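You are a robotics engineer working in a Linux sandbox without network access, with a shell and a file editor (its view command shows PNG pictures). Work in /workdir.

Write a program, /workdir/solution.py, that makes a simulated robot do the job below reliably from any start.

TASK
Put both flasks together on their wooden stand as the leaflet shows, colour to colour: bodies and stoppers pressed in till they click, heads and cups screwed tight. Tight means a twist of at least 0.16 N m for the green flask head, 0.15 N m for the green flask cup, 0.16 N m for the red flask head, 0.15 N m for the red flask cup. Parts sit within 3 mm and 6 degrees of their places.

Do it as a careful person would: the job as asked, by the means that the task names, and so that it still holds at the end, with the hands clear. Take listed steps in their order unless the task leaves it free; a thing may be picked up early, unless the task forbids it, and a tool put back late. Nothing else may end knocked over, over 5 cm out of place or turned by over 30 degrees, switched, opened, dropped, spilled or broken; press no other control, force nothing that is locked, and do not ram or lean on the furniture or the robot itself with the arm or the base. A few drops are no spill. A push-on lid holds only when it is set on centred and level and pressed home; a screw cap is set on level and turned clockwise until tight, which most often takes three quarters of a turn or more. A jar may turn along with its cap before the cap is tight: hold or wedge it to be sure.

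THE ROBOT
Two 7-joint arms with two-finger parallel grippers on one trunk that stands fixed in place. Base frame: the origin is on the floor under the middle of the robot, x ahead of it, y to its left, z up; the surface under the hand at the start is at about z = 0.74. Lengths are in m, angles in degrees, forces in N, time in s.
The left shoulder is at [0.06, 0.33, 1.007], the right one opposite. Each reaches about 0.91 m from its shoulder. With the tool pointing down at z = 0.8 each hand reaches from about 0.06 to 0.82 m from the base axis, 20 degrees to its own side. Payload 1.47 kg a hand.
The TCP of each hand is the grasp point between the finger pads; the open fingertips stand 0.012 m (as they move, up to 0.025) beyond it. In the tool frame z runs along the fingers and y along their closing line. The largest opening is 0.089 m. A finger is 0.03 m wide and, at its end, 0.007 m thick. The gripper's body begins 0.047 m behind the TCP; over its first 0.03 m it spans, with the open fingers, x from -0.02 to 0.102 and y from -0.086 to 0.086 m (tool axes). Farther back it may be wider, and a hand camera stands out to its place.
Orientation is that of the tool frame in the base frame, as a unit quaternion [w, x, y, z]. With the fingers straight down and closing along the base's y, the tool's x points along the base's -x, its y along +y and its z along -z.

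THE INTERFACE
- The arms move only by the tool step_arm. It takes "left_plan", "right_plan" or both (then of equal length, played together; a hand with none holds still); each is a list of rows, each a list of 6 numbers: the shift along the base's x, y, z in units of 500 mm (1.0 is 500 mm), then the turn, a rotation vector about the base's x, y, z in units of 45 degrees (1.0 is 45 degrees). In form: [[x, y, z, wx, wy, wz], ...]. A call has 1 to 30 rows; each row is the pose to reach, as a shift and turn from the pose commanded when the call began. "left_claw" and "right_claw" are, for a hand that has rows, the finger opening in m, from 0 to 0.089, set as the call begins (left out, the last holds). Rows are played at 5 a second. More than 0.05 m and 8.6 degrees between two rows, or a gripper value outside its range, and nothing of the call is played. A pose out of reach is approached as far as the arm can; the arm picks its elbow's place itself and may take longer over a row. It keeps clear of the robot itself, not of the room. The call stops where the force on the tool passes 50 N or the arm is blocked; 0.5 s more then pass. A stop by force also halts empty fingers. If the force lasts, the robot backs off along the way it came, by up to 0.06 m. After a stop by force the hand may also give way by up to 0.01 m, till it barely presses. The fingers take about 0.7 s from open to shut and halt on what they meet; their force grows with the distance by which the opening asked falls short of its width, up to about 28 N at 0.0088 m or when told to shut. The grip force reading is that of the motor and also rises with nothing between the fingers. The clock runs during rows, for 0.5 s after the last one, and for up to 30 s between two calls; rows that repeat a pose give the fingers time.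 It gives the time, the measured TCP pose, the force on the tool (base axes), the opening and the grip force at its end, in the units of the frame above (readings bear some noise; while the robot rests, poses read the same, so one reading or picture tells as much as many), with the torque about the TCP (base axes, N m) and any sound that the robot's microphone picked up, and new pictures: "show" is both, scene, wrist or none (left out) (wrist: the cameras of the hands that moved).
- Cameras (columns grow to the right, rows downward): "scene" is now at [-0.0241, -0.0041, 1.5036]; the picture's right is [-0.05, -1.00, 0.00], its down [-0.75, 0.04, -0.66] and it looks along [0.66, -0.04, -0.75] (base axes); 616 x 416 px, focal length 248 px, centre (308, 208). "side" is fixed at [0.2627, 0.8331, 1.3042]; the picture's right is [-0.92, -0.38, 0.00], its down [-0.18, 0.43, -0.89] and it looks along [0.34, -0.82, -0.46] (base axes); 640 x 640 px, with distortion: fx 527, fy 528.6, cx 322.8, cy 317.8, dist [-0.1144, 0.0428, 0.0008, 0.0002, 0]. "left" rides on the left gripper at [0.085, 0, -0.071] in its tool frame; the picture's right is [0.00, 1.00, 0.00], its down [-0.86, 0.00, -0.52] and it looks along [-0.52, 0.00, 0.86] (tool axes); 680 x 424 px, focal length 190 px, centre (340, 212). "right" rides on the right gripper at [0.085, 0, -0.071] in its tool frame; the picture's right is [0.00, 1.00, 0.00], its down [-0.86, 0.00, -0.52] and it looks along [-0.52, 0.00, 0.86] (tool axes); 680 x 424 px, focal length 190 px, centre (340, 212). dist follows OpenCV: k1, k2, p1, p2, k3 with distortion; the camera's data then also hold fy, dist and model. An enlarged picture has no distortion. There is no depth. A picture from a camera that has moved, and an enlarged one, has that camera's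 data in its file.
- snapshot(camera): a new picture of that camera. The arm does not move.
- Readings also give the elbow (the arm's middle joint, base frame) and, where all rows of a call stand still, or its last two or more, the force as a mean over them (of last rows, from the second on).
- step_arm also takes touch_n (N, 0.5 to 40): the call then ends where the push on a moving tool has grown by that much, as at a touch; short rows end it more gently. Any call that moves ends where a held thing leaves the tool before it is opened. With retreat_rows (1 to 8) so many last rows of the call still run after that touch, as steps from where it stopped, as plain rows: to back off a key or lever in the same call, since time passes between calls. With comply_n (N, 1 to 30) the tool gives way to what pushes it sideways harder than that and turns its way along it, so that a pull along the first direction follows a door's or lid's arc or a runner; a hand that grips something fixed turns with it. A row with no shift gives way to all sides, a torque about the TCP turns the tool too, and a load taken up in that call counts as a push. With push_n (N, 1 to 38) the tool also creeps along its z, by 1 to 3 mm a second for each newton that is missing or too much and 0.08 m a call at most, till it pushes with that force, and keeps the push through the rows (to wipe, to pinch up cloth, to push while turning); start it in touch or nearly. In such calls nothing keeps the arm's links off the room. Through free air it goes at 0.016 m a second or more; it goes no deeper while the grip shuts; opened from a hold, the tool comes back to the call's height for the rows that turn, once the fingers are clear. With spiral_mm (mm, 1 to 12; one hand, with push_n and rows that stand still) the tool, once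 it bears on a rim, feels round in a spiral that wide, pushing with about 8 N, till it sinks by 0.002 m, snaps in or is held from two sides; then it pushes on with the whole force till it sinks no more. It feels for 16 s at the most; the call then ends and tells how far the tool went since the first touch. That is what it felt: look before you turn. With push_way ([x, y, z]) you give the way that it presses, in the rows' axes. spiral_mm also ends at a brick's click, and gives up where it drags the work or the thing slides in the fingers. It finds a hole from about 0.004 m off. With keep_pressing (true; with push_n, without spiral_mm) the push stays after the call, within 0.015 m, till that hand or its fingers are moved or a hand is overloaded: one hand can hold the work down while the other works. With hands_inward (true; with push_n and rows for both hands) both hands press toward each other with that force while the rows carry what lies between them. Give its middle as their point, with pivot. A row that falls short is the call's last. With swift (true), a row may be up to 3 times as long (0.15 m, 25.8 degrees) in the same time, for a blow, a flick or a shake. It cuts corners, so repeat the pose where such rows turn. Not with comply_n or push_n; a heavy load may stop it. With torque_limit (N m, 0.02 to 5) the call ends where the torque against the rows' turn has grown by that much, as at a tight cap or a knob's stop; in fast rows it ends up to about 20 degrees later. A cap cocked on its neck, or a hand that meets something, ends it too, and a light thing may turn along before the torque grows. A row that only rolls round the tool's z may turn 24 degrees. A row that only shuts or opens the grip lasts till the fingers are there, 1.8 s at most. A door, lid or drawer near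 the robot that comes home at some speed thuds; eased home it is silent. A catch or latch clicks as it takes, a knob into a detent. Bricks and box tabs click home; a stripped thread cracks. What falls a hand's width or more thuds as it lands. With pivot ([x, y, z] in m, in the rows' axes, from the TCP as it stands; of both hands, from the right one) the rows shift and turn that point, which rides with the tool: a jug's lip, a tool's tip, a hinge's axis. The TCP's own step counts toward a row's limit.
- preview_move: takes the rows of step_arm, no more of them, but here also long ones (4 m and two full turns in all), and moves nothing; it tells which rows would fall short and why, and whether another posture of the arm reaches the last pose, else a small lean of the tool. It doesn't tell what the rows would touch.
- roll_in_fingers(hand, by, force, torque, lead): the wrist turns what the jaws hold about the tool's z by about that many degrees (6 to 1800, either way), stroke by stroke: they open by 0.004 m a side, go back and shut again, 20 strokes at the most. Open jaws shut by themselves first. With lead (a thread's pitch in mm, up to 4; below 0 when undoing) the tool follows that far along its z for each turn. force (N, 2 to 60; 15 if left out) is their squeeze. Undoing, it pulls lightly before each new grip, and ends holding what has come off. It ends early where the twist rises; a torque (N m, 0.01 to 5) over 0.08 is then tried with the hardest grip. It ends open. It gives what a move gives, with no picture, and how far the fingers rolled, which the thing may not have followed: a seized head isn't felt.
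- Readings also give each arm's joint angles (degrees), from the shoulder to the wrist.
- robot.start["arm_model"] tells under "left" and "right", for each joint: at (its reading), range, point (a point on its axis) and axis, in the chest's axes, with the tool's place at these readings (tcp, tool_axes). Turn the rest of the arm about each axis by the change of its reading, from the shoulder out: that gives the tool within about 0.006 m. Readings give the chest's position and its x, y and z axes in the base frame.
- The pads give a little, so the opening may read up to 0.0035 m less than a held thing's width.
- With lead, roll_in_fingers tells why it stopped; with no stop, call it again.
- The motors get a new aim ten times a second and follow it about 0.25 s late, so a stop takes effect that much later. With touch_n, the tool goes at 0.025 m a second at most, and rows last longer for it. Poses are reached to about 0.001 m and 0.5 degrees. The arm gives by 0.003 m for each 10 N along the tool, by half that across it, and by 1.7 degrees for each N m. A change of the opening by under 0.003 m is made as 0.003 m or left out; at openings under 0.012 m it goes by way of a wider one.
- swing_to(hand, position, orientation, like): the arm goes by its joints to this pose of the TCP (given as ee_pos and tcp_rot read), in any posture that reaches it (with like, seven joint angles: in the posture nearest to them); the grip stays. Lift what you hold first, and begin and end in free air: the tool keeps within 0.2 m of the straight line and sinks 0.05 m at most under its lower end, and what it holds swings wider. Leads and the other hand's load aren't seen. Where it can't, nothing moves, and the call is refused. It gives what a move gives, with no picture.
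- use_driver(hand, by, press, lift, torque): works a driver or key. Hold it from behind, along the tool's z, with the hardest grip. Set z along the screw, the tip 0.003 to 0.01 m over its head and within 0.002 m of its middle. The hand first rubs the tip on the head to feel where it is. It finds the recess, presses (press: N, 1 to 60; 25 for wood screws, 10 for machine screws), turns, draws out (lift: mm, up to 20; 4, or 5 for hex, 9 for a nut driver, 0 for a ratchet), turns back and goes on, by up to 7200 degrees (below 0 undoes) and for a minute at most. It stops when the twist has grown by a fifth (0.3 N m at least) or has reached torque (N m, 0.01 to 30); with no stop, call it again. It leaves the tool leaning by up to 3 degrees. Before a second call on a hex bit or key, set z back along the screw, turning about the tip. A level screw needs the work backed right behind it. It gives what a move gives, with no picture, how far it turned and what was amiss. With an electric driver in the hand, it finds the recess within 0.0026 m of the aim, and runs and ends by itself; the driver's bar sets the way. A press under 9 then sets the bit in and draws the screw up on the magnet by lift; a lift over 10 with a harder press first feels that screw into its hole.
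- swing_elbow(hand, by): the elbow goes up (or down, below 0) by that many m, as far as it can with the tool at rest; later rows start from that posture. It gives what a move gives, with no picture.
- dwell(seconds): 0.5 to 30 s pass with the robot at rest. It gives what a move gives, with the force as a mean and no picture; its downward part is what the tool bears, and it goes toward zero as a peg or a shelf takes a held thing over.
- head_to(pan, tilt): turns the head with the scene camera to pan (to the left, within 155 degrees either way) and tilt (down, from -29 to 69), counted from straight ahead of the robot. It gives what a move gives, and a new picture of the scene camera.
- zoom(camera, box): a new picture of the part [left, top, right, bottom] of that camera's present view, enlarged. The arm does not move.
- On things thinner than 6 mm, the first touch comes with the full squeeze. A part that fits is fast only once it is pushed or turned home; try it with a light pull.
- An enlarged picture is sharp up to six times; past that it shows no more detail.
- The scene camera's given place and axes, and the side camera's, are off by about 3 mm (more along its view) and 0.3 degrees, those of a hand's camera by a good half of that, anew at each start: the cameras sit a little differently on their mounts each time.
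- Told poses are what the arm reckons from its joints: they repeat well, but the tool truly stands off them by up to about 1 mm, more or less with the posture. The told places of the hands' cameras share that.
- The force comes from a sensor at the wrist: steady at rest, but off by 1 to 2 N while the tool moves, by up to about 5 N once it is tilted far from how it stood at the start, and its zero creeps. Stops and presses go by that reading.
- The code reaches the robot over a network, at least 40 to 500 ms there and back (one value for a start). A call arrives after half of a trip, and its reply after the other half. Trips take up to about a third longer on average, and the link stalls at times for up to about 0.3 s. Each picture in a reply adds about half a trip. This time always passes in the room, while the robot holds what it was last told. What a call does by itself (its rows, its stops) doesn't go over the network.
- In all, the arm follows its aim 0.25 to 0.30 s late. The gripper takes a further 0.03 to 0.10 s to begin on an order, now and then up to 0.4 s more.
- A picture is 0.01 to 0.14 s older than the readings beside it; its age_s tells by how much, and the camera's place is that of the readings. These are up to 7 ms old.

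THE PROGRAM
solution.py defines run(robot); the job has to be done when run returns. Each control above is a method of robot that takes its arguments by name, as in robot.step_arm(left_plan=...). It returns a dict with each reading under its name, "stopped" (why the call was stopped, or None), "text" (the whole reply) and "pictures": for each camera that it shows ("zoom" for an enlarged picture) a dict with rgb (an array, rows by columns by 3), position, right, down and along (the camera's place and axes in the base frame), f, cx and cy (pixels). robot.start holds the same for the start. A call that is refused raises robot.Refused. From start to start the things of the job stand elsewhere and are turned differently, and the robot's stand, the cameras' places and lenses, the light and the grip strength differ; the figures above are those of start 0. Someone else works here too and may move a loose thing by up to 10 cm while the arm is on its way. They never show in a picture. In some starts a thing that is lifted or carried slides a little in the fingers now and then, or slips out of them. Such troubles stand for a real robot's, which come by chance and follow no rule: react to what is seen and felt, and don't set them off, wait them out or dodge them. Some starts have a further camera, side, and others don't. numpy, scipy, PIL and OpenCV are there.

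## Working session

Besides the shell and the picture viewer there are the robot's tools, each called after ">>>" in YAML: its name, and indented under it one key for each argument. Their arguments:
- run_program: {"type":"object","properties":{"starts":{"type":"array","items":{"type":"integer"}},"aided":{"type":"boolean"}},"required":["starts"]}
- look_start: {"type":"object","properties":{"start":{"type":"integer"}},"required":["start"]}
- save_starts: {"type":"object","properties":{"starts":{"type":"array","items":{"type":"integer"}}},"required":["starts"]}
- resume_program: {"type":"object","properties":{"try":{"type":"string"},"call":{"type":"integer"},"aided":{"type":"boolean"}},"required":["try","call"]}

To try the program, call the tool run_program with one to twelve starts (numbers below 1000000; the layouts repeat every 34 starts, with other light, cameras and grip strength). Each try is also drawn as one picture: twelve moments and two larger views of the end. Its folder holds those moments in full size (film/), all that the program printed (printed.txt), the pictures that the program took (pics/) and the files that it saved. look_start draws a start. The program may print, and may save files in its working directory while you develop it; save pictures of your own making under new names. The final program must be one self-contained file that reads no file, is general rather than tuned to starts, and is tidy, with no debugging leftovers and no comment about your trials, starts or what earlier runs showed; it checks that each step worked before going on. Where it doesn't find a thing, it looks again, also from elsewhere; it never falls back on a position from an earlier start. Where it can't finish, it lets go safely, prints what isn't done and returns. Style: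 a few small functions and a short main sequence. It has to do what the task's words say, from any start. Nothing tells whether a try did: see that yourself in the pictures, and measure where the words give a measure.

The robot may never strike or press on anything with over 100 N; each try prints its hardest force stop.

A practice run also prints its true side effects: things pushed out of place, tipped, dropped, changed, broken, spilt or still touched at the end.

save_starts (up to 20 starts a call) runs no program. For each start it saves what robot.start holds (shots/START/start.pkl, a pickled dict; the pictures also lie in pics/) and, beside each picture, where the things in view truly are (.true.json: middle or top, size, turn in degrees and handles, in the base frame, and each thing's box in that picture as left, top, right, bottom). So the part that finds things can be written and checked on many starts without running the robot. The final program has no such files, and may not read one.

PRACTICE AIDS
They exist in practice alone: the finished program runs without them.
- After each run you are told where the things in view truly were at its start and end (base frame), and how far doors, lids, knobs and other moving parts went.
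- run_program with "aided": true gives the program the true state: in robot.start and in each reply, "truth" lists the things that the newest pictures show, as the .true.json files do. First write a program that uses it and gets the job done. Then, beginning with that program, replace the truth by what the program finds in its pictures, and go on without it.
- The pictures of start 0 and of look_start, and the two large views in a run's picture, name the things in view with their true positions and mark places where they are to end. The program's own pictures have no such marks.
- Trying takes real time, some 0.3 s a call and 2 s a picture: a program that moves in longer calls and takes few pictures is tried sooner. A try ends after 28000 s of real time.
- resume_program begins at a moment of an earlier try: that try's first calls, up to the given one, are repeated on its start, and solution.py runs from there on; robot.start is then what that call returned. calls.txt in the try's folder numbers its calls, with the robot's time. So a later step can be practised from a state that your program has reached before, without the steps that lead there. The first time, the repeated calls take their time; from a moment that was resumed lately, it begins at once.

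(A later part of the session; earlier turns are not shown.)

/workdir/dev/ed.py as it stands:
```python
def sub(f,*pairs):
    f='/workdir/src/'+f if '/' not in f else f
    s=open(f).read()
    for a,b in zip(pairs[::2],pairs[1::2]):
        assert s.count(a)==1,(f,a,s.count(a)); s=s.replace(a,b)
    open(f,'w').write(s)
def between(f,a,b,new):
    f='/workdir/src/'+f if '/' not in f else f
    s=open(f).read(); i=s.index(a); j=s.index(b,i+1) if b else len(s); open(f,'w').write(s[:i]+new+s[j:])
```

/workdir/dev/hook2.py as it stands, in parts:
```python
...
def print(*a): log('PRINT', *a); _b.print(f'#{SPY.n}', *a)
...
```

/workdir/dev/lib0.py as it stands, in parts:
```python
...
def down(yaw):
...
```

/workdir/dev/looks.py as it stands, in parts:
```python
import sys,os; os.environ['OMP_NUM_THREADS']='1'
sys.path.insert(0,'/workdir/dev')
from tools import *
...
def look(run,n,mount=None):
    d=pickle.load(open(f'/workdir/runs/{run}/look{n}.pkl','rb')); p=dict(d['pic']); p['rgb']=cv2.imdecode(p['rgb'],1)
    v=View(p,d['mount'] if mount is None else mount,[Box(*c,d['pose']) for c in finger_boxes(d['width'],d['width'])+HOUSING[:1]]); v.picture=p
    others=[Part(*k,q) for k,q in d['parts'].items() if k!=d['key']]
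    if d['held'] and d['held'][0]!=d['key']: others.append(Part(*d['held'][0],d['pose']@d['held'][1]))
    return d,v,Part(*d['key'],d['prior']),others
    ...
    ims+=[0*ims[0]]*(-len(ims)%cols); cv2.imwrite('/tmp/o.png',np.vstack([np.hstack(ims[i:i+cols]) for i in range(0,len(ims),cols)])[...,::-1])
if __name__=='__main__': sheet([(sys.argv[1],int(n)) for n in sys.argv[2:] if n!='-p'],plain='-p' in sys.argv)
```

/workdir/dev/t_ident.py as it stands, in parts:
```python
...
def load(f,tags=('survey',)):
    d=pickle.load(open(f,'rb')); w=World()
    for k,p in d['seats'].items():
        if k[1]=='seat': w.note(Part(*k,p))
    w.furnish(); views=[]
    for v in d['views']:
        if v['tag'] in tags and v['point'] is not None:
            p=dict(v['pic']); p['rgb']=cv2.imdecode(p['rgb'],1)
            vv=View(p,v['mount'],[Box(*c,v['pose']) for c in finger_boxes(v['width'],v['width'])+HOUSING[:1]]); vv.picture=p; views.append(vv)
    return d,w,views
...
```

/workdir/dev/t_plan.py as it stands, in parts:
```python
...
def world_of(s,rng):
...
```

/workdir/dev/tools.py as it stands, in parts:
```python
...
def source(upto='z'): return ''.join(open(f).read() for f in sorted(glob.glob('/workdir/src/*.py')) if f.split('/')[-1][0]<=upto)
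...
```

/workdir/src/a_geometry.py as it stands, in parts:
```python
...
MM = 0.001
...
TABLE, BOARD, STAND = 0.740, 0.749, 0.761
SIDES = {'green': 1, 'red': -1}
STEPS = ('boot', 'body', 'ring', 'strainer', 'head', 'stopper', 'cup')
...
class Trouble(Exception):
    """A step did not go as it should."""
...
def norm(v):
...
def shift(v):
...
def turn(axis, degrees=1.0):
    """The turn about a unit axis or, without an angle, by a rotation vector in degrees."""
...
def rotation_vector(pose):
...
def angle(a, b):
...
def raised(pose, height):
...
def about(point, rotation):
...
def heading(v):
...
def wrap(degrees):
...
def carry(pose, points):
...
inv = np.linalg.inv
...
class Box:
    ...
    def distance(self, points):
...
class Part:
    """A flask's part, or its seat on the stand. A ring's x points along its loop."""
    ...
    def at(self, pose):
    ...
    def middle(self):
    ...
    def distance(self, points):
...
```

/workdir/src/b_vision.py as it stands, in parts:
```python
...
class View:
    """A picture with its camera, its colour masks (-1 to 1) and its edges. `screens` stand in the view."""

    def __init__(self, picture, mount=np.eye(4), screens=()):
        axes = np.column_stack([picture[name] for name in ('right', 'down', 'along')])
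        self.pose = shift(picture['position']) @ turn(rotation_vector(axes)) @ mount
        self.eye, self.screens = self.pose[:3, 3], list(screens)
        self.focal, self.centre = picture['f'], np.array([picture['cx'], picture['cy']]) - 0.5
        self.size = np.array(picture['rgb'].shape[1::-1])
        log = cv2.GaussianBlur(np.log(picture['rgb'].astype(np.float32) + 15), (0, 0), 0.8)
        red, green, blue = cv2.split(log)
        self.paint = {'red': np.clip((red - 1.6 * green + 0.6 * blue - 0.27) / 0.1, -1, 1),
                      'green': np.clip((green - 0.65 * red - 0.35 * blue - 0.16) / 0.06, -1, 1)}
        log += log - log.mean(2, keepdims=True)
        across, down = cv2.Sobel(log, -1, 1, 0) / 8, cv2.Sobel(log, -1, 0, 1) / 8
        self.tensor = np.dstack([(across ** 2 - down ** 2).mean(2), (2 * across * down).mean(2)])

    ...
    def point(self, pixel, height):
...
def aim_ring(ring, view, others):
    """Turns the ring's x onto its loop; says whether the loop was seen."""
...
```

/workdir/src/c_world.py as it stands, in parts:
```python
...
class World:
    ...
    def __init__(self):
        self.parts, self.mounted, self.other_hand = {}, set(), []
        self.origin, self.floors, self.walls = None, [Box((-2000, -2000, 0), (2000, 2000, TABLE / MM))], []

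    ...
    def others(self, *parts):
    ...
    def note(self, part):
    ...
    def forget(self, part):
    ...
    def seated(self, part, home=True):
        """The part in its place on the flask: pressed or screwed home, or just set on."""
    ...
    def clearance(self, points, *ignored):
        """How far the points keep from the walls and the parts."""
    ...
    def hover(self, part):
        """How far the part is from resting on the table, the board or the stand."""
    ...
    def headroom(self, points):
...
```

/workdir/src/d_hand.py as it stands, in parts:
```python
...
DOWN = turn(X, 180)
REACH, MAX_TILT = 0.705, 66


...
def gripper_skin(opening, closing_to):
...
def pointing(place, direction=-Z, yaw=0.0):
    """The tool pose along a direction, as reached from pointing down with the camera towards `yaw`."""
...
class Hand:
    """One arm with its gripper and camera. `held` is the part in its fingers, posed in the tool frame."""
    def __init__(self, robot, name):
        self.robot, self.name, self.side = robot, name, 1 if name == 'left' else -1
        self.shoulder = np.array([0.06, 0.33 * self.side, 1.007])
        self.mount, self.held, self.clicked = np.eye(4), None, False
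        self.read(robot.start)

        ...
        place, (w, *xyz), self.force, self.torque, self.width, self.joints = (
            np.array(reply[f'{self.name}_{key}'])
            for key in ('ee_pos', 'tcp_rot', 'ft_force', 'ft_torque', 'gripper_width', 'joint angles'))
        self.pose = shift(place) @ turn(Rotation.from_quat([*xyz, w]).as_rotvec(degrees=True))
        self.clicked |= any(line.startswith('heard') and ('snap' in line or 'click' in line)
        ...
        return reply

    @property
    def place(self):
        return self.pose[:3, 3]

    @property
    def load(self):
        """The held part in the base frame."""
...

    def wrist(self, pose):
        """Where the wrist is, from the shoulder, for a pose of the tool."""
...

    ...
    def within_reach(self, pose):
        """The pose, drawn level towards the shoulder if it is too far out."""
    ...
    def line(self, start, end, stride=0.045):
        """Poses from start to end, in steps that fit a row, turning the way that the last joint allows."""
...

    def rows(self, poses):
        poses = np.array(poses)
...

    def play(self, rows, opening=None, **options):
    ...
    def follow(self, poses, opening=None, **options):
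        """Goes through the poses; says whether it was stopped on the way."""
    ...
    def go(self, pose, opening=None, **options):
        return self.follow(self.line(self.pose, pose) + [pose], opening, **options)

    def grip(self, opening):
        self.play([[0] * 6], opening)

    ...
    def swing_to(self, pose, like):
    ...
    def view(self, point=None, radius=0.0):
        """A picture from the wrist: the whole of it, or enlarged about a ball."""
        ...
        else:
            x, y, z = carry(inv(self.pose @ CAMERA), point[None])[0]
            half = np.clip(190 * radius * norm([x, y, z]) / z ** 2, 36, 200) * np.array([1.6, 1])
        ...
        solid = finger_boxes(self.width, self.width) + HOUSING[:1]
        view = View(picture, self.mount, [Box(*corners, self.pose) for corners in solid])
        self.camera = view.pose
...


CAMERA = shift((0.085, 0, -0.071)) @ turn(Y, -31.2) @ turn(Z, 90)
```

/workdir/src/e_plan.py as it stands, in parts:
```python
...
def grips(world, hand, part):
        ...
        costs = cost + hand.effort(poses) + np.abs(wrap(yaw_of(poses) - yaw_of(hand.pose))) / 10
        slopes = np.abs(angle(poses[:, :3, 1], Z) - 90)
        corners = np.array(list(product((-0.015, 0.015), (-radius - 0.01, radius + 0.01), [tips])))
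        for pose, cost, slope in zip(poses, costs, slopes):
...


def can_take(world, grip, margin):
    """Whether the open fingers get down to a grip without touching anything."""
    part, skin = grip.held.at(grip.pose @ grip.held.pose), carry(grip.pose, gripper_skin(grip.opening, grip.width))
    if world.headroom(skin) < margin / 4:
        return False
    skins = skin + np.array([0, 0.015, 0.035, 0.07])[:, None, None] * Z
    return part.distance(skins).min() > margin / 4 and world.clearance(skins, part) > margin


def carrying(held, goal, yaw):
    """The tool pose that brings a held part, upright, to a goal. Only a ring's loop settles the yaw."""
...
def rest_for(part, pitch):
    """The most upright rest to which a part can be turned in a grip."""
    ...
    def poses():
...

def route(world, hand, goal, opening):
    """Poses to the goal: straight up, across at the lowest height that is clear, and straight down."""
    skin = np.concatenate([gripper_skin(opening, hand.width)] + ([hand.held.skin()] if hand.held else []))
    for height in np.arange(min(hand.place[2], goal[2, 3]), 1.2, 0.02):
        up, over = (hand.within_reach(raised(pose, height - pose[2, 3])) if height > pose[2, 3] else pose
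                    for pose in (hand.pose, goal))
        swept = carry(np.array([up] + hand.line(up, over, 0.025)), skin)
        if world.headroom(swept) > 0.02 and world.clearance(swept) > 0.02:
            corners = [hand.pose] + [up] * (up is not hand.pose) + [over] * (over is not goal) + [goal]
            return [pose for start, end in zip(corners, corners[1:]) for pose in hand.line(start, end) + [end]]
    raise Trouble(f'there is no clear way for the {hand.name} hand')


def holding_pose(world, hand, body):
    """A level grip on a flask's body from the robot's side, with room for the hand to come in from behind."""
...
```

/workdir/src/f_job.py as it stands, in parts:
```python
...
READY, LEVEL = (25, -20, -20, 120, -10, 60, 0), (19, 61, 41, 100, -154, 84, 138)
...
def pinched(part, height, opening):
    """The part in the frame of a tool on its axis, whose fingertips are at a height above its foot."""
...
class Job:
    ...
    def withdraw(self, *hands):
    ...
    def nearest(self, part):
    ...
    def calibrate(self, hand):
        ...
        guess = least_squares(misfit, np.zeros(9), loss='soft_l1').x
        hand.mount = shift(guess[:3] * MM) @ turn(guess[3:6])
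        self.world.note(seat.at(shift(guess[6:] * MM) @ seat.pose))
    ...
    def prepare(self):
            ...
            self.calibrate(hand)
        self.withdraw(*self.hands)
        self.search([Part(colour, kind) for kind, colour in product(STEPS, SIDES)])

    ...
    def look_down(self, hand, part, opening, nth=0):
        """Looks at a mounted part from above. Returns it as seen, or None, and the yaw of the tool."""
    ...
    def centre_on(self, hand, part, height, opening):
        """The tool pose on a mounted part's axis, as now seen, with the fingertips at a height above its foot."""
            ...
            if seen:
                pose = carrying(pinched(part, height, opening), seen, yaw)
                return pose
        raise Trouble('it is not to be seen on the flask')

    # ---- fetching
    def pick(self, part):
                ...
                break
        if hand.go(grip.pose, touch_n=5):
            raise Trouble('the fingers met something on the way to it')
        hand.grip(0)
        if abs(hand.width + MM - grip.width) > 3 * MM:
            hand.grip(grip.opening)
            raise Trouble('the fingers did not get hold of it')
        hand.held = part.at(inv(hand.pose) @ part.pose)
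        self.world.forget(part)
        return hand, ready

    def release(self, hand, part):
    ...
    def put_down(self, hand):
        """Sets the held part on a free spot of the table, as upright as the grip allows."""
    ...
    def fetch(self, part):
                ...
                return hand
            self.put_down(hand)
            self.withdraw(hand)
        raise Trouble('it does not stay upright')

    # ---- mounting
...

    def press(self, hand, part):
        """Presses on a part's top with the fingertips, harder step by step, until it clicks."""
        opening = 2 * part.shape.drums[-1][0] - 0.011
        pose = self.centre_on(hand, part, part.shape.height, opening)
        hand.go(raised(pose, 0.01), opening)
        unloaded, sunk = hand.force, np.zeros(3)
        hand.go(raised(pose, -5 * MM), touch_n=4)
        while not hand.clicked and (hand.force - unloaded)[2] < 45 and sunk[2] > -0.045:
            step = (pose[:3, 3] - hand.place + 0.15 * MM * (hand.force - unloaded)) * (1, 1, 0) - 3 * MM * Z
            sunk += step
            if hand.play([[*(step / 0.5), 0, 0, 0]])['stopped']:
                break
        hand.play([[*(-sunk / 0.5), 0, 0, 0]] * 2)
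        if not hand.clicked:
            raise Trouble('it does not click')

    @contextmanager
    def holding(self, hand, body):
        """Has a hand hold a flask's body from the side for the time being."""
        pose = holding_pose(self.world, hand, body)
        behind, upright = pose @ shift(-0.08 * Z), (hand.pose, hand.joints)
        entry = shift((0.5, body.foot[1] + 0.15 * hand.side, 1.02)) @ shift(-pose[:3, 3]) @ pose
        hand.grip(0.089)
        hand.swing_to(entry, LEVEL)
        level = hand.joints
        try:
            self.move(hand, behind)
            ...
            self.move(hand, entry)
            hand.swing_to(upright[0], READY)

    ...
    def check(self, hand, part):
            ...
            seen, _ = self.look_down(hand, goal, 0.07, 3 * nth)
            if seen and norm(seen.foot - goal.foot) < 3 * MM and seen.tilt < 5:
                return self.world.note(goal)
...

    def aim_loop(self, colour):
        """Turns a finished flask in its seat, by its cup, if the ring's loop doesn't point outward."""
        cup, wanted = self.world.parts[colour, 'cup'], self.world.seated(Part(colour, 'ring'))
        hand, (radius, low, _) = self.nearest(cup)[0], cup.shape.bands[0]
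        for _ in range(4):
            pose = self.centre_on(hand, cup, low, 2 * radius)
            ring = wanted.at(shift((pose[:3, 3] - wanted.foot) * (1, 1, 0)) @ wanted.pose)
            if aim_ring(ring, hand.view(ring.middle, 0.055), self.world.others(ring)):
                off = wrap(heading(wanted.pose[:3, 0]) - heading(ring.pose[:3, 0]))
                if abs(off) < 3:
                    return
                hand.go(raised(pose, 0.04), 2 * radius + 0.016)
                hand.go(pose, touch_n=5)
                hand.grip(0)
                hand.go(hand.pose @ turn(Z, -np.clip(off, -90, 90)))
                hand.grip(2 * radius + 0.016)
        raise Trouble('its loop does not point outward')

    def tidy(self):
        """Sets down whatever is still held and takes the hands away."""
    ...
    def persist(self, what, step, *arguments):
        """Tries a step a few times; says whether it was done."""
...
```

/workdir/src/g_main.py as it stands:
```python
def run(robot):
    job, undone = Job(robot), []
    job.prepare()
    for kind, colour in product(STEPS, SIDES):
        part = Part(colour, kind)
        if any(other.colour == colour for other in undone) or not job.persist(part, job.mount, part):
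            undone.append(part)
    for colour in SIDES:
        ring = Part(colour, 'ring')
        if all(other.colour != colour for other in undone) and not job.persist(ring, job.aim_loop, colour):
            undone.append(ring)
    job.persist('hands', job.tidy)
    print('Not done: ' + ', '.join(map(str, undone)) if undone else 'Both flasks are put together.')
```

View /workdir/runs/020_start9/film.png

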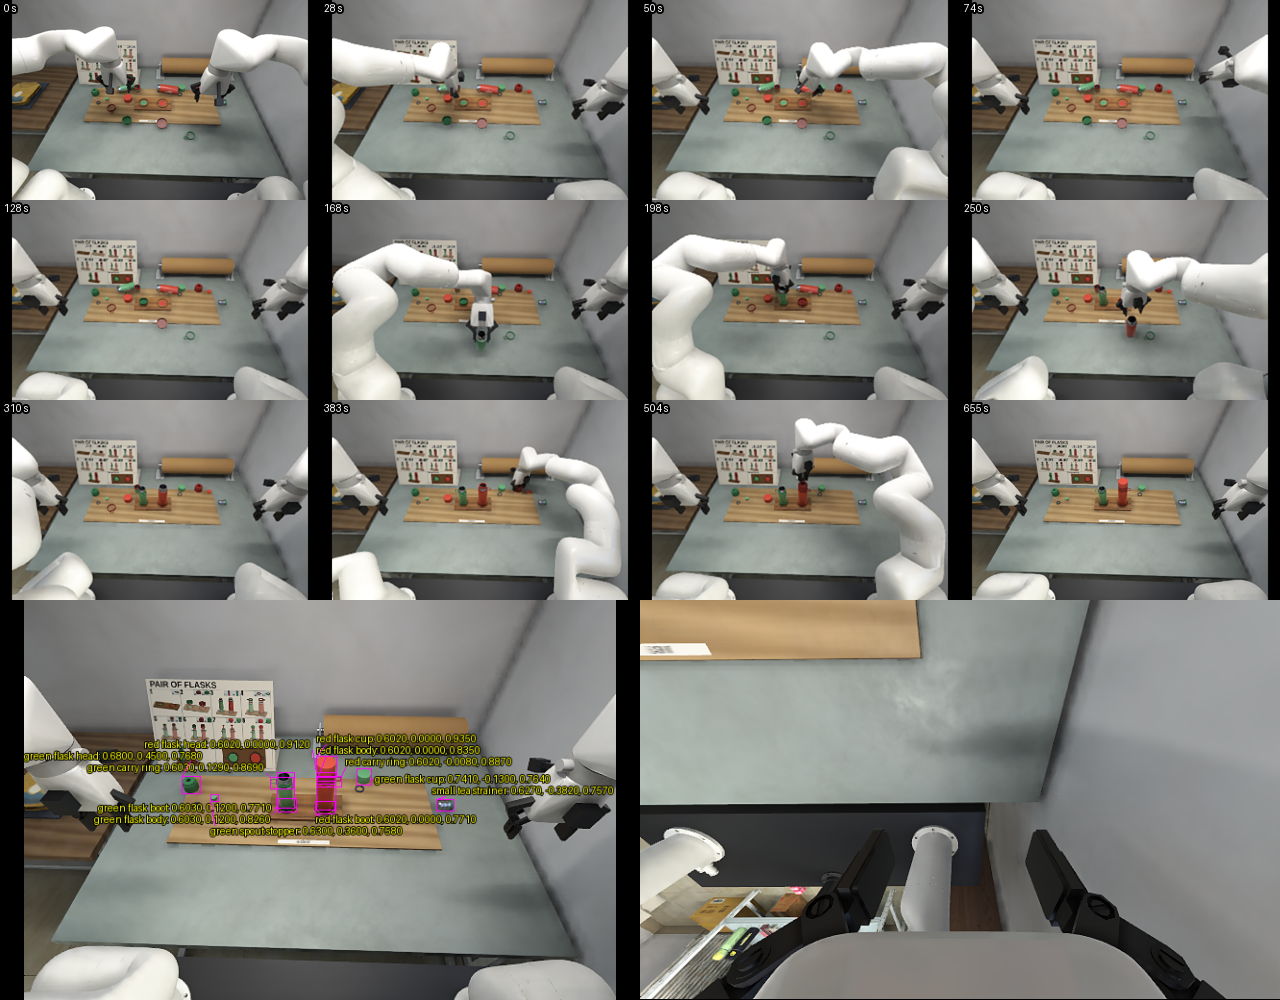

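```bash
cd /workdir; cp -r src /tmp/src_v1; python3 - <<'E'
import sys; sys.path.insert(0,'dev')
from ed import *
sub('b_vision.py','''    def __init__(self, picture, mount=np.eye(4), screens=()):
        axes = np.column_stack([picture[name] for name in ('right', 'down', 'along')])
        self.pose = shift(picture['position']) @ turn(rotation_vector(axes)) @ mount
        self.eye, self.screens = self.pose[:3, 3], list(screens)
''','''    def __init__(self, picture, pose, screens):
        self.pose, self.eye, self.screens = pose, pose[:3, 3], screens
''')
sub('d_hand.py','REACH, MAX_TILT = 0.705, 66\n','CAMERA = shift((0.085, 0, -0.071)) @ turn(Y, -31.1) @ turn(Z, 90)\nREACH, MAX_TILT = 0.705, 66\n',
 'self.mount, self.held, self.clicked = np.eye(4), None, False','self.mount, self.held, self.clicked = CAMERA, None, False',
 '''    @property
    def load(self):''','''    @property
    def camera(self):
        return self.pose @ self.mount

    @property
    def load(self):''',
 'carry(inv(self.pose @ CAMERA), point[None])[0]','carry(inv(self.camera), point[None])[0]')
between('d_hand.py','        view = View(picture, self.mount',None,'''        return View(picture, self.camera, [Box(*corners, self.pose) for corners in solid])


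''')
sub('c_world.py','self.parts, self.mounted, self.other_hand = {}, set(), []','self.parts, self.mounted, self.other_hand, self.bad_grips = {}, set(), [], []')
sub('e_plan.py','''        slopes = np.abs(angle(poses[:, :3, 1], Z) - 90)
''','''        for bad in world.bad_grips:
            costs += 150 * (norm(poses[:, :3, 3] - bad[:3, 3]) < 0.03) * (norm(rotation_vector(inv(bad) @ poses)) < 25)
        slopes = np.abs(angle(poses[:, :3, 1], Z) - 90)
''','''    if world.headroom(skin) < margin / 4:
        return False
''','''    if world.headroom(skin) < margin / 4 or world.walls[2].distance(skin).min() < 0.024:
        return False
''')
between('e_plan.py','def route(','def holding_pose','''def route(world, hand, goal, opening):
    """Poses to the goal: up, across at the lowest height that is clear (if need be, away from the wall), and down."""
    skin = np.concatenate([gripper_skin(opening, hand.width)] + ([hand.held.skin()] if hand.held else []))
    for aside, height in product((0, 0.08), np.arange(min(hand.place[2], goal[2, 3]), 1.2, 0.02)):
        up, over = (hand.within_reach(raised(pose, height - pose[2, 3])) if height > pose[2, 3] else pose
                    for pose in (hand.pose, goal))
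        across = [up] + [hand.within_reach(shift(aside * Y) @ pose) for pose in (up, over) if aside] + [over]
        swept = carry(np.array([up] + hand.path(across, 0.025)), skin)
        if world.headroom(swept) > 0.02 and world.clearance(swept) > 0.02:
            return hand.path([hand.pose] * (up is not hand.pose) + across + [goal] * (over is not goal))
    raise Trouble(f'there is no clear way for the {hand.name} hand')


''')
sub('d_hand.py','''    def rows(self, poses):''','''    def path(self, corners, stride=0.045):
        """Lines from corner to corner, with a halt at each."""
        return [pose for start, end in zip(corners, corners[1:]) for pose in self.line(start, end, stride) + [end]]

    def rows(self, poses):''','self.follow(self.line(self.pose, pose) + [pose], opening, **options)','self.follow(self.path([self.pose, pose]), opening, **options)')
sub('f_job.py','        hand.mount = shift(guess[:3] * MM) @ turn(guess[3:6])','        hand.mount = hand.mount @ shift(guess[:3] * MM) @ turn(guess[3:6])',
'''                pose = carrying(pinched(part, height, opening), seen, yaw)
                return pose
        raise Trouble('it is not to be seen on the flask')
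''','''                return carrying(pinched(part, height, opening), seen, yaw)
        raise Trouble('it is not to be seen on the flask')

    def embrace(self, hand, part):
        """Brings the open fingers down round a mounted part, centred on it."""
        radius, low, _ = part.shape.bands[0]
        pose = self.centre_on(hand, part, low + 2 * MM, 2 * radius)
        hand.go(raised(pose, 0.03), 2 * radius + 0.016)
        if hand.go(pose, touch_n=5):
            raise Trouble('the fingers met something on the way to it')
''',
'''        if hand.go(grip.pose, touch_n=5):
            raise Trouble('the fingers met something on the way to it')
        hand.grip(0)
''','''        self.world.bad_grips.append(grip.pose)
        if hand.go(grip.pose, touch_n=5):
            raise Trouble('the fingers met something on the way to it')
        hand.grip(0)
''','''        hand.held = part.at(inv(hand.pose) @ part.pose)
        self.world.forget(part)
''','''        hand.held = part.at(inv(hand.pose) @ part.pose)
        self.world.bad_grips.clear()
        self.world.forget(part)
''')
between('f_job.py','    def press(','    @contextmanager','''    def press(self, hand, part):
        """Presses a part home, harder step by step, until it clicks: a body by its neck, a stopper on its top."""
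        if part.kind == 'body':
            self.embrace(hand, part)
            hand.grip(0)
        else:
            opening = 2 * part.shape.radius - 0.011
            top = self.centre_on(hand, part, part.shape.height, opening)
            hand.go(raised(top, 0.01), opening)
            hand.go(raised(top, -5 * MM), touch_n=4)
        start, unloaded, aim = hand.place, hand.force, hand.place
        while not hand.clicked and (hand.force - unloaded)[2] < 45 and aim[2] > start[2] - 0.055:
            step = (start - hand.place + 0.15 * MM * (hand.force - unloaded)) * (1, 1, 0) - 3 * MM * Z
            aim = aim + step
            if hand.nudge(step):
                break
        else:
            hand.nudge((hand.place - aim) / 2)
            hand.nudge(...)
        if not hand.clicked:
            raise Trouble('it does not click')

''')
E
grep -n "STOP" runs/020_start0/log.txt | grep -v "force on the tool changed" | cut -c1-250 | head; sed -n 495,512p runs/020_start0/log.txt | cut -c1-220
```

```text
147:    #132 t219 step_ r plan=2 [601.8 -28.9 914.1] F [0.  0.2 0.3] Tz 0.00 w 26.9 J [24 32  6 82 -4 66  3] STOP stopped in row 2 (right hand): the held thing left the tool;
181:    #159 t254 step_ r plan=2 [ 603.3 -148.   931.8] F [0.2 0.3 0.1] Tz 0.00 w 33.3 J [13 22  7 95 -3 64  2] STOP stopped in row 2 (right hand): the held thing left the tool;
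463:    #373 t675 roll_ r by=900 force=15 torque=0.25 lead=3 [ 603.6 -149.   928.6] F [-0.6  0.6  0.1] Tz -0.01 w 67.8 J [ 50  26 -38  94  18  66 107] STOP the twist at the wrist rose to the torque asked for fingers rolled: 669.0
557:    #449 t858 roll_ r by=900 force=15 torque=0.25 lead=3 [ 604.1 -149.2  953.6] F [-0.6  0.6 -0.1] Tz -0.01 w 67.8 J [ 31  21 -15  92   6  67 116] STOP the twist at the wrist rose to the torque asked for fingers rolled: 670.0
    #398 t718 step_ r plan=2 touch_n=4 [ 603.6 -147.   967.3] F [-0.5  0.4  0.9] Tz 0.00 w 17.3 J [ 39  22 -25  91  10  70  -6] STOP stopped in row 2 (right hand): the force on the tool changed
    #399 t719 step_ r plan=1 [ 603.3 -146.9  967.1] F [-0.5  0.1  4.2] Tz 0.00 w 17.3 J [ 39  22 -25  91  10  69  -6] 
    #400 t720 step_ r plan=1 [ 604.6 -146.9  966.9] F [-1.1  0.2  8.1] Tz -0.01 w 17.3 J [ 39  22 -25  91  10  69  -6] 
    #401 t721 step_ r plan=1 [ 603.7 -147.2  966.7] F [-0.6  0.3 11.2] Tz 0.01 w 17.3 J [ 40  21 -25  92  10  68  -6] 
    #402 t722 step_ r plan=1 [ 604.1 -147.   966.5] F [-1.   0.  15.4] Tz 0.00 w 17.6 J [ 40  21 -25  92  10  68  -6] 
    #403 t723 step_ r plan=1 [ 603.6 -147.1  966.4] F [-0.5  0.2 17.5] Tz -0.01 w 17.6 J [ 40  21 -25  92   9  68  -6] 
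    #404 t724 step_ r plan=1 [ 604.2 -147.   966.3] F [-1.2  0.  21.5] Tz -0.01 w 17.9 J [ 40  21 -25  92  10  68  -6] 
    #405 t726 step_ r plan=1 [ 603.6 -148.8  964.4] F [-0.8 -2.1 24. ] Tz 0.03 w 19.8 J [ 40  21 -25  93   9  67  -6]  heard: snap
    #406 t727 step_ r plan=2 [ 603.6 -147.2  967.1] F [-0.4  0.4  0. ] Tz -0.01 w 17.3 J [ 39  22 -25  91  10  70  -6] 
  check right red stopper (after #406, t727)
    #407 t729 step_ r plan=4 claw=0.07 [ 603.3 -147.6  989.3] F [-0.3  0.6 -0.1] Tz 0.00 w 70.1 J [ 39  21 -25  88   9  73  -6] 
   #408 locate red stopper 0.79 moved [0.1 0.6 0.8] [ 603.1 -146.7  932.7] t0.1 ERR [-0.9  2.3  0.7] t0
    #409 t733 step_ r plan=10 [ 330.7 -419.  1029.7] F [-0.3  0.5 -0.2] Tz -0.01 w 70.1 J [ 23 -46 -29 139 -20  84   4] 
  mount red cup (after #409, t733)
  pick red cup (after #409, t733)
    #410 preview left every row is in reach
   plan left direct=False cost 14 pitch 15 tilt 16 yaw 0 gap 9 roomy=True 4.2s
    #411 t740 step_ l plan=13 claw=0.072 [715.7  97.5 847.8] F [ 0.5  0.  -0.3] Tz -0.01 w 71.7 J [23 41 -3 83 -6 41 25] 
```

```bash
cd /workdir; python3 - <<'E'
import sys; sys.path.insert(0,'dev')
from ed import *
between('f_job.py','    def press(','    @contextmanager','''    def press(self, hand, part):
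        """Presses a part home, harder step by step, until it clicks: a body by its neck, a stopper on its top."""
        if part.kind == 'body':
            self.embrace(hand, part)
            hand.grip(0)
        else:
            top = self.centre_on(hand, part, part.shape.height, 0)
            hand.go(raised(top, 0.01), 0)
            hand.go(raised(top, -5 * MM), touch_n=4)
        start, aim, unloaded = hand.place, hand.place, hand.force
        while not hand.clicked and (hand.force - unloaded)[2] < 45 and aim[2] > start[2] - 0.055:
            step = (start - hand.place + 0.15 * MM * (hand.force - unloaded)) * (1, 1, 0) - 3 * MM * Z
            aim = aim + step
            if hand.nudge(step):
                break
        else:
            hand.nudge(hand.place - aim)
        hand.grip(hand.width + 0.016)
        if not hand.clicked:
            raise Trouble('it does not click')

''')
sub('d_hand.py','''    def grip(self, opening):''','''    def nudge(self, step):
        """Shifts the pose that the arm aims for, which under load is not where it is; says whether it was stopped."""
        return self.play([[*(step * share / 0.5), 0, 0, 0] for share in (0.5, 1)])['stopped']

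    def grip(self, opening):''')
sub('f_job.py','''        radius, low, _ = part.shape.bands[0]
        self.withdraw(*self.hands)
''','''        self.withdraw(*self.hands)
''','''                pose = self.centre_on(hand, part, low + 2 * MM, 2 * radius)
                hand.go(raised(pose, 0.04), 2 * radius + 0.016)
                if hand.go(pose, touch_n=5):
                    raise Trouble('the fingers met something on the way to it')
''','''                self.embrace(hand, part)
''','''            if seen and norm(seen.foot - goal.foot) < 3 * MM and seen.tilt < 5:''','''            if seen and np.abs(seen.foot - goal.foot).max() < 3 * MM and seen.tilt < 5:''',
'''        behind, upright = pose @ shift(-0.08 * Z), (hand.pose, hand.joints)''','''        behind, home = pose @ shift(-0.08 * Z), hand.pose''','''        level = hand.joints
''','','hand.swing_to(upright[0], READY)','hand.swing_to(home, READY)')
between('f_job.py','    def aim_loop','    def tidy','''    def aim_loop(self, colour):
        """Turns a finished flask in its seat, by its cup, if the ring's loop doesn't point outward."""
        cup, wanted = self.world.parts[colour, 'cup'], self.world.seated(Part(colour, 'ring'))
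        hand = self.nearest(cup)[0]
        for nth in range(5):
            seen, _ = self.look_down(hand, cup, 0.07, nth)
            ring = wanted.at(shift(((seen or cup).foot - cup.foot) * (1, 1, 0)) @ wanted.pose)
            if aim_ring(ring, hand.view(ring.middle, 0.055), self.world.others(ring)):
                off = wrap(heading(wanted.pose[:3, 0]) - heading(ring.pose[:3, 0]))
                if abs(off) < 3:
                    return
                self.embrace(hand, cup)
                hand.grip(0)
                hand.go(hand.pose @ turn(Z, -np.clip(off, -90, 90)))
                hand.grip(hand.width + 0.016)
        raise Trouble('its loop does not point outward')

''')
E
python3 dev/lg.py 020_start0 450 470 -c | cut -c1-220; python3 dev/lg.py 020_start9 318 340 -c | cut -c1-220; cat start0/pics/000_scene.true.json 2>/dev/null | head -5
```

```text
 #450 t863 r plan=20 claw=0.07 [603.4 -146.8 1013.3] F [-0.7 0.6 -0.2] Tz 0.00 w 70.7 
 #451 t864 r plan=4 claw=0.07 [602.7 -146.9 999.1] F [-0.8 0.8 0.2] Tz -0.01 w 70.7 
 #452 locate r cup 0.88 moved [0.4 -0.3 -1.3] [603.3 -147.1 934.6] t0.6 ERR [-0.7 1.9 -0.4] t0 
 #453 t868 r plan=10 [329.2 -420. 1030.3] F [-0.3 1. 0.2] Tz -0.02 w 70.7 
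 #454 t869 l plan=1 claw=0.089 [599.1 -147.8 834.6] F [0. 0.3 -0.2] Tz -0.09 w 89.0 
 #455 t870 l plan=3 [517.9 -131.2 835.5] F [0. 0. 0.] Tz -0.06 w 89.0 
 #456 t872 l plan=7 [501. 3. 1019.2] F [0.1 0.2 0.1] Tz -0.08 w 89.0 
 #457 t876 swing l [329.7 420. 1029.2] F [0.6 0.5 -0.2] Tz 0.00 w 89.0 
 aim_loop r (after #457, t876) 
 #458 t880 r plan=10 claw=0.06 [603.3 -147.8 1001.8] F [-0.6 0.8 0.1] Tz -0.02 w 60.2 
 #459 locate r cup 0.91 moved [0.1 -0.4 -1.3] [603.1 -147.2 934.6] t0.5 ERR [-0.9 1.8 -0.4] t0 
 #461 t884 r plan=10 [330.2 -419.8 1030.4] F [-0.7 0.8 0.1] Tz -0.01 w 60.2 
PRINT Not done: g strainer, g head, g stopper, g cup 
 #318 t632 r plan=3 [516.8 -13. 834.8] F [-0.4 -0.3 -2.] Tz 0.06 w 88.8 
 #319 t634 r plan=7 [499.6 -148.7 1020.] F [-0.3 -0.2 -2.1] Tz 0.05 w 88.8 
 #320 t638 swing r [329.7 -399.9 1030.5] F [-0.7 -0.5 -0.8] Tz 0.01 w 88.8 
 aim_loop r (after #320, t638) 
 #321 t641 l plan=13 claw=0.06 [602.2 1.7 1001.6] F [-0.1 0.1 0.2] Tz -0.02 w 60.0 
 #322 locate r cup 0.87 moved [-0.2 -0.9 -1.1] [601.4 0.9 934.2] t0.7 ERR [-0.6 0.9 -0.8] t0 
 #324 t643 l plan=2 claw=0.07 [601.5 1.3 990.8] F [-0.2 0.3 0.2] Tz 0.00 w 69.9 
 #325 t645 l plan=2 touch_n=5 [601.7 0.4 949.7] F [0. 0.2 0.5] Tz -0.01 w 69.9 
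 #326 t647 l plan=1 claw=0.0 [601.6 0.3 949.9] F [-0.2 0.1 0.3] Tz -0.01 w 53.7 
 #327 t648 l plan=4 [601.5 0.6 949.9] F [-0.3 0. 0.3] Tz -0.01 w 53.7 
 #328 t650 l plan=1 claw=0.07 [601.5 0.6 950.] F [-0.1 0. 0.5] Tz -0.01 w 69.6 
 #329 t651 l plan=6 claw=0.06 [601. 1.6 1000.6] F [-0.2 0.1 0.3] Tz -0.01 w 59.7 
 #330 locate r cup 0.88 moved [-0.1 -0.7 -1.2] [601.5 1.1 934.1] t0.7 ERR [-0.5 1.1 -0.9] t0 
 #332 t655 l plan=13 [329.7 420.3 1030.4] F [-0.3 0. 0.3] Tz -0.01 w 59.7 
PRINT Not done: g strainer, g head, g stopper, g cup 
```

```bash
cd /workdir; python3 - <<'E'
import sys; sys.path.insert(0,'dev')
from ed import *
sub('dev/looks.py',"v=View(p,d['mount'] if mount is None else mount,","m=d['mount'] if mount is None else mount; m=CAMERA@m if norm(m[:3,3])<0.02 else m\n    v=View(p,d['pose']@m,")
sub('dev/t_ident.py',"vv=View(p,v['mount'],","vv=View(p,v['pose']@(CAMERA@v['mount'] if norm(v['mount'][:3,3])<0.02 else v['mount']),")
between('g_main.py','def run(robot)',None,'''def run(robot):
    job, undone = Job(robot), []
    if not job.persist('table', job.prepare):
        return print('Not done: both flasks')
    for kind, colour in product(STEPS, SIDES):
        part = Part(colour, kind)
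        if any(other.colour == colour for other in undone) or not job.persist(part, job.mount, part):
            undone.append(part)
    for colour in SIDES:
        ring = Part(colour, 'ring')
        if all(other.colour != colour for other in undone) and not job.persist(ring, job.aim_loop, colour):
            undone.append(ring)
    job.persist('hands', job.tidy)
    print('Not done: ' + ', '.join(map(str, undone)) if undone else 'Both flasks are put together.')
''')
sub('f_job.py','''                self.put_down(hand)
        self.withdraw(*self.hands)
''','''                self.put_down(hand)
        if self.world.origin is not None:
            self.withdraw(*self.hands)
''')
E
cat > dev/t_mock.py <<'E'
"""t_mock.py seeds... : the job's logic on a perfect mock robot; seeds >= 34 also shove parts about"""
import sys,os; os.environ['OMP_NUM_THREADS']='1'
sys.path.insert(0,'/workdir/dev')
from tools import *
import t_plan
ns={}; exec(source(),ns); globals().update(ns)
for k in ('World','Part'): setattr(t_plan,k,ns[k])
class R:
    class Refused(Exception): pass
    def __init__(s,st): s.start=st
    def preview_move(s,**k):
        rows=list(k.values())[0]; assert len(rows)<=30,len(rows)
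        return dict(text='every row is in reach')
S={}
def play(h,rows,opening=None,touch_n=None):
    rows=np.array(rows,float); assert len(rows)<=30
    P=np.array([shift(h.place+r[:3]*.5)@turn(r[3:]*45)@shift(-h.place)@h.pose for r in rows]); Q=np.concatenate([h.pose[None],P])
    assert norm(np.diff(Q[:,:3,3],axis=0)).max()<=0.05 and norm(rotation_vector(Q[1:]@inv(Q[:-1]))).max()<=8.6,'rows'
    assert norm(h.wrist(P)).max()<0.722,('reach',norm(h.wrist(P)).max())
    S['t']+=len(rows)*.2+.7
    h.pose=P[-1]
    if opening is not None: h.width=opening if opening else S['width']
    if touch_n in(3,4): h.pose=raised(h.pose,0.001+0.001*touch_n if touch_n==4 or not S.get('drop') else 0); return dict(stopped='touch')
    return dict(stopped=None)
Hand.play=play
def nudge(h,s): h.clicked=True
Hand.nudge=nudge; Hand.roll=lambda h,d:True
def swing_to(h,pose,like): h.pose=pose
Hand.swing_to=swing_to
Job.locate=lambda j,h,p,*a:p.at(p.pose); Job.inspect=lambda j,h,p:p; Job.aim_loop=lambda j,c:None
_plan,_pd=plan,put_downs
def plan(w,hs,p):
    g,ok=_plan(w,hs,p); S['width']=g.width-0.001
    if len(hs)==1 and (not ok or not can_take(w,g,0.006)): S['log'].append(f'{p.colour[0]}-{p.kind}{p.tilt:.0f}{"" if ok else ">%d"%rest_for(p,g.pitch)}{"" if can_take(w,g,0.006) else "!"}')
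    return g,ok
def put_downs(*a):
    r=_pd(*a); S['drop']=r[1]; return r
ns.update(plan=plan,put_downs=put_downs,print=lambda *a:S['log'].append('<<'+' '.join(map(str,a))+'>>'))
def shove(w,rng,n):
    loose=[p for p in w.others() if p.kind!='seat']
    for i in rng.permutation(len(loose))[:n]:
        p=loose[i]
        for _ in range(100):
            q=p.at(shift(turn(Z,rng.uniform(0,360))[:3,0]*rng.uniform(.05,.1))@about(p.middle,turn(Z,rng.uniform(-40,40)))@p.pose); q=q.at(raised(q.pose,0.03)); q=q.at(raised(q.pose,-w.hover(q)))
            if w.clearance(q.skin(),q)>0.015 and w.floors[2].distance(q.skin()).min()>0.015 and q.middle[0]<0.76: w.note(q); break
if __name__=='__main__':
  for s in map(int,sys.argv[1:]):
    rng=np.random.default_rng(s); w=t_plan.world_of(s%34,rng); S.update(t=0,log=[]); t0=time.process_time()
    if s>=34: shove(w,rng,14)
    def prepare(j):
        j.world=w
        for h in j.hands: h.pose=pointing([0.33,max(0.42*h.side,w.origin[1,3]-0.46),1.03])
        for c in SIDES:
            for k in STEPS:
                if (c,k) not in w.parts: w.note(Part(c,k,shift([0.42,w.origin[1,3]+0.3*SIDES[c],TABLE]))); S['log'].append('unknown')
    Job.prepare=prepare
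    try: run(R(pickle.load(open(f'/workdir/shots/{s%34}/start.pkl','rb'))))
    except AssertionError as e: S['log'].append(f'ASSERT {e}')
    print(s,'%.0fs'%(time.process_time()-t0),'t%.0f'%S['t'],*S['log'],flush=True)
E
(python3 dev/t_mock.py $(seq 0 2 33) > /tmp/m1.txt 2>&1 &) ; timeout 570 python3 dev/t_mock.py $(seq 1 2 33) > /tmp/m2.txt 2>&1; sleep 5; sort -n /tmp/m1.txt /tmp/m2.txt | sed 's/<<Both flasks are put together.>>/OK/' | cut -c1-330
```

```text
0 33s t406 g-body90>0 r-strainer0>0 r-cup0>0 OK
1 19s t427 g-body90>90 g-body90>0 r-body82>0 OK
2 19s t447 g-body90>0 r-body90>90 r-body90>0 r-ring19>0 g-cup0>0 OK
3 50s t536 g-body82>0 r-body90>0 r-ring0>0 r-strainer0>0 g-head0>0 r-head19>0 g-stopper57>0! <<green cup: there is no room over the flask>> <<green cup: there is no room over the flask>> <<green cup: there is no room over the flask>> <<green cup: there is no room over the flask>> <<green cup: there is no room over the flask>> r-
4 26s t433 g-body90>90 g-body90>0 r-body90>0 r-strainer0>0 OK
5 31s t427 g-body90>0 r-body90>0 r-strainer0>0 r-cup0>0 OK
6 33s t470 g-body90>90 g-body90>0 r-body90>0 r-strainer0>0 r-stopper0>0 r-cup0>0 OK
7 28s t429 r-body91>90 r-body90>0 r-ring13>0 r-strainer0>0 OK
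8 17s t395 g-body90>0 r-body90>0 OK
9 18s t442 g-body90>0 r-body90>0 g-strainer84>0 g-cup0>0 OK
10 37s t445 g-body90>0 r-body90>0 r-ring0>0 r-strainer0>0 r-cup0>0 OK
11 40s t490 g-body90>0 r-body90>90 r-body90>0 r-ring11>0 g-strainer0>0 r-strainer0>0 g-cup0>0 r-cup0>0 OK
12 27s t443 r-boot19>0 g-body90>0 r-body90>0 g-strainer84>0 r-strainer0>0 OK
13 35s t498 g-body90>0 r-body90>0 g-strainer0>0 r-stopper180>90! r-stopper90>57 r-stopper57>0 g-cup0>0 OK
14 43s t519 g-body90>0 r-body90>0 r-ring0>0 r-strainer0>0 g-head0>0 g-stopper0>0 g-cup0>0 <<green cup: there is no room over the flask>> <<green cup: there is no room over the flask>> <<green cup: there is no room over the flask>> <<green cup: there is no room over the flask>> <<green cup: there is no room over the flask>> r-cup
15 18s t393 g-body90>0 r-body90>0 OK
16 22s t429 <<green body: there is no room over the flask>> r-body90>0 g-strainer84>0 r-strainer0>0 <<green head: it does not go in>> <<green stopper: there is no room over the flask>> OK
17 42s t491 g-body90>0 r-body90>0 g-strainer0>0 g-stopper180>90! g-stopper90>57 r-stopper57>0! g-cup0>0 OK
18 42s t507 g-body90>0 r-body90>90 r-body90>0 r-ring0>0 r-strainer0>0 r-stopper0>0 g-cup16>0 r-cup0>0 OK
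19 38s t512 g-body90>90 g-body90>0 r-body84>0 g-strainer0>0 r-head0>0 g-stopper0>0 r-stopper58>0 g-cup15>0 OK
20 29s t447 g-body90>90 g-body90>0 r-body90>0 g-strainer0>0 g-cup0>0 OK
21 38s t460 g-body90>0 r-body90>0 r-strainer0>0 r-stopper0>0 r-cup0>0 OK
22 27s t452 g-body90>90 g-body90>0 r-body90>0! g-strainer0>0 g-cup0>0 OK
23 49s t519 g-body90>0 r-body90>0 r-ring0>0 r-strainer0>0 r-stopper180>90! r-stopper90>57 r-stopper57>0 g-cup17>0 r-cup0>0 OK
24 28s t435 g-boot0>0 g-body90>0 r-body90>0 g-strainer84>0 r-stopper0>0 OK
25 17s t390 g-body90>0 r-body90>0 OK
26 32s t468 g-body90>0 r-body90>0 g-ring19>0 g-strainer0>0 r-strainer84>0 g-cup0>0 OK
27 38s t478 g-body90>0 r-body90>90 r-body90>0 r-ring0>0 r-strainer0>0 g-cup0>0 r-cup0>0 OK
28 27s t285 g-body99>90 g-body90>0 <<red body: there is no room to grip it>> <<red body: there is no room to grip it>> <<red body: there is no room to grip it>> <<red body: there is no room to grip it>> <<red body: there is no room to grip it>> g-ring20>0 g-strainer0>0 g-cup0>0 <<Not done: red body, red ring, red strainer, red h
29 43s t489 g-body90>0 r-body90>90 r-body90>0 r-strainer0>0 g-head0>0 g-stopper0>0 g-cup0>0 r-cup0>0 OK
30 43s t567 g-body90>0 r-body90>90 r-body90>0 r-ring0>0 g-strainer0>0 r-strainer0>0 g-head0>0 r-head14>0 g-stopper0>0 <<green cup: there is no room over the flask>> <<green cup: there is no room over the flask>> <<green cup: there is no room over the flask>> <<green cup: there is no room over the flask>> <<green cup: there is no
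31 19s t453 g-body90>0 r-body90>0 g-strainer84>84 g-strainer84>0 g-cup17>0 OK
32 54s t518 g-body0>0 r-body90>0 r-ring0>0 r-strainer0>0 g-head0>0 g-stopper0>0 r-stopper0>0 <<green cup: there is no room over the flask>> <<green cup: there is no room over the flask>> <<green cup: there is no room over the flask>> <<green cup: there is no room over the flask>> <<green cup: there is no room over the flask>> r-
33 33s t456 g-body90>0 r-body90>90 r-body90>0 r-strainer0>0 g-cup15>0 r-cup0>0 OK
```

```bash
cd /workdir; cat > /tmp/d1.py <<'E'
import sys; sys.path.insert(0,'/workdir/dev')
from t_mock import *
for s in range(34):
    w=t_plan.world_of(s,np.random.default_rng(s)); r=R(pickle.load(open(f'/workdir/shots/{s}/start.pkl','rb'))); hands=[Hand(r,'left'),Hand(r,'right')]
    out=[]
    for c in SIDES:
        for k in STEPS: w.note(w.seated(Part(c,k))); w.mounted.add((c,k))
        cup=w.parts[c,'cup']
        top=carrying(pinched(cup,cup.shape.height,0.07),cup,0)
        out.append([ (round(norm(h.wrist(top))*1e3),round(norm(h.wrist(raised(top,0.035)))*1e3)) for h in hands])
    print(s,(w.origin[:3,3]*1e3).round(),out)
E
python3 /tmp/d1.py
```

```text
0 [603. -90. 740.] [[(680, 691), (650, 661)], [(755, 766), (610, 623)]]
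1 [603.  10. 740.] [[(633, 644), (702, 712)], [(696, 707), (647, 659)]]
2 [603.  10. 740.] [[(633, 644), (702, 712)], [(696, 707), (647, 659)]]
3 [653. -90. 740.] [[(720, 731), (692, 703)], [(792, 802), (655, 667)]]
4 [603. -90. 740.] [[(680, 691), (650, 661)], [(755, 766), (610, 623)]]
5 [603. -40. 740.] [[(655, 666), (675, 685)], [(724, 735), (627, 639)]]
6 [603. -40. 740.] [[(655, 666), (675, 685)], [(724, 735), (627, 639)]]
7 [603. -90. 740.] [[(680, 691), (650, 661)], [(755, 766), (610, 623)]]
8 [603.  10. 740.] [[(633, 644), (702, 712)], [(696, 707), (647, 659)]]
9 [603.  60. 740.] [[(614, 626), (731, 741)], [(670, 682), (670, 682)]]
10 [603. -40. 740.] [[(655, 666), (675, 685)], [(724, 735), (627, 639)]]
11 [653.  10. 740.] [[(676, 687), (741, 751)], [(736, 746), (689, 701)]]
12 [603. -90. 740.] [[(680, 691), (650, 661)], [(755, 766), (610, 623)]]
13 [603.  60. 740.] [[(614, 626), (731, 741)], [(670, 682), (670, 682)]]
14 [653. -90. 740.] [[(720, 731), (692, 703)], [(792, 802), (655, 667)]]
15 [603.  10. 740.] [[(633, 644), (702, 712)], [(696, 707), (647, 659)]]
16 [ 603. -140.  740.] [[(708, 718), (628, 640)], [(788, 798), (597, 611)]]
17 [603.  60. 740.] [[(614, 626), (731, 741)], [(670, 682), (670, 682)]]
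18 [603. -40. 740.] [[(655, 666), (675, 685)], [(724, 735), (627, 639)]]
19 [653. 110. 740.] [[(644, 655), (800, 809)], [(689, 701), (736, 746)]]
20 [603.  60. 740.] [[(614, 626), (731, 741)], [(670, 682), (670, 682)]]
21 [603. -40. 740.] [[(655, 666), (675, 685)], [(724, 735), (627, 639)]]
22 [603.  60. 740.] [[(614, 626), (731, 741)], [(670, 682), (670, 682)]]
23 [603. -40. 740.] [[(655, 666), (675, 685)], [(724, 735), (627, 639)]]
24 [603. 160. 740.] [[(587, 599), (797, 806)], [(627, 639), (724, 735)]]
25 [603.  10. 740.] [[(633, 644), (702, 712)], [(696, 707), (647, 659)]]
26 [603.  60. 740.] [[(614, 626), (731, 741)], [(670, 682), (670, 682)]]
27 [603. -40. 740.] [[(655, 666), (675, 685)], [(724, 735), (627, 639)]]
28 [653.  10. 740.] [[(676, 687), (741, 751)], [(736, 746), (689, 701)]]
29 [ 653. -140.  740.] [[(747, 756), (672, 683)], [(823, 833), (643, 655)]]
30 [653. -90. 740.] [[(720, 731), (692, 703)], [(792, 802), (655, 667)]]
31 [603.  10. 740.] [[(633, 644), (702, 712)], [(696, 707), (647, 659)]]
32 [653. -90. 740.] [[(720, 731), (692, 703)], [(792, 802), (655, 667)]]
33 [603. -40. 740.] [[(655, 666), (675, 685)], [(724, 735), (627, 639)]]
```

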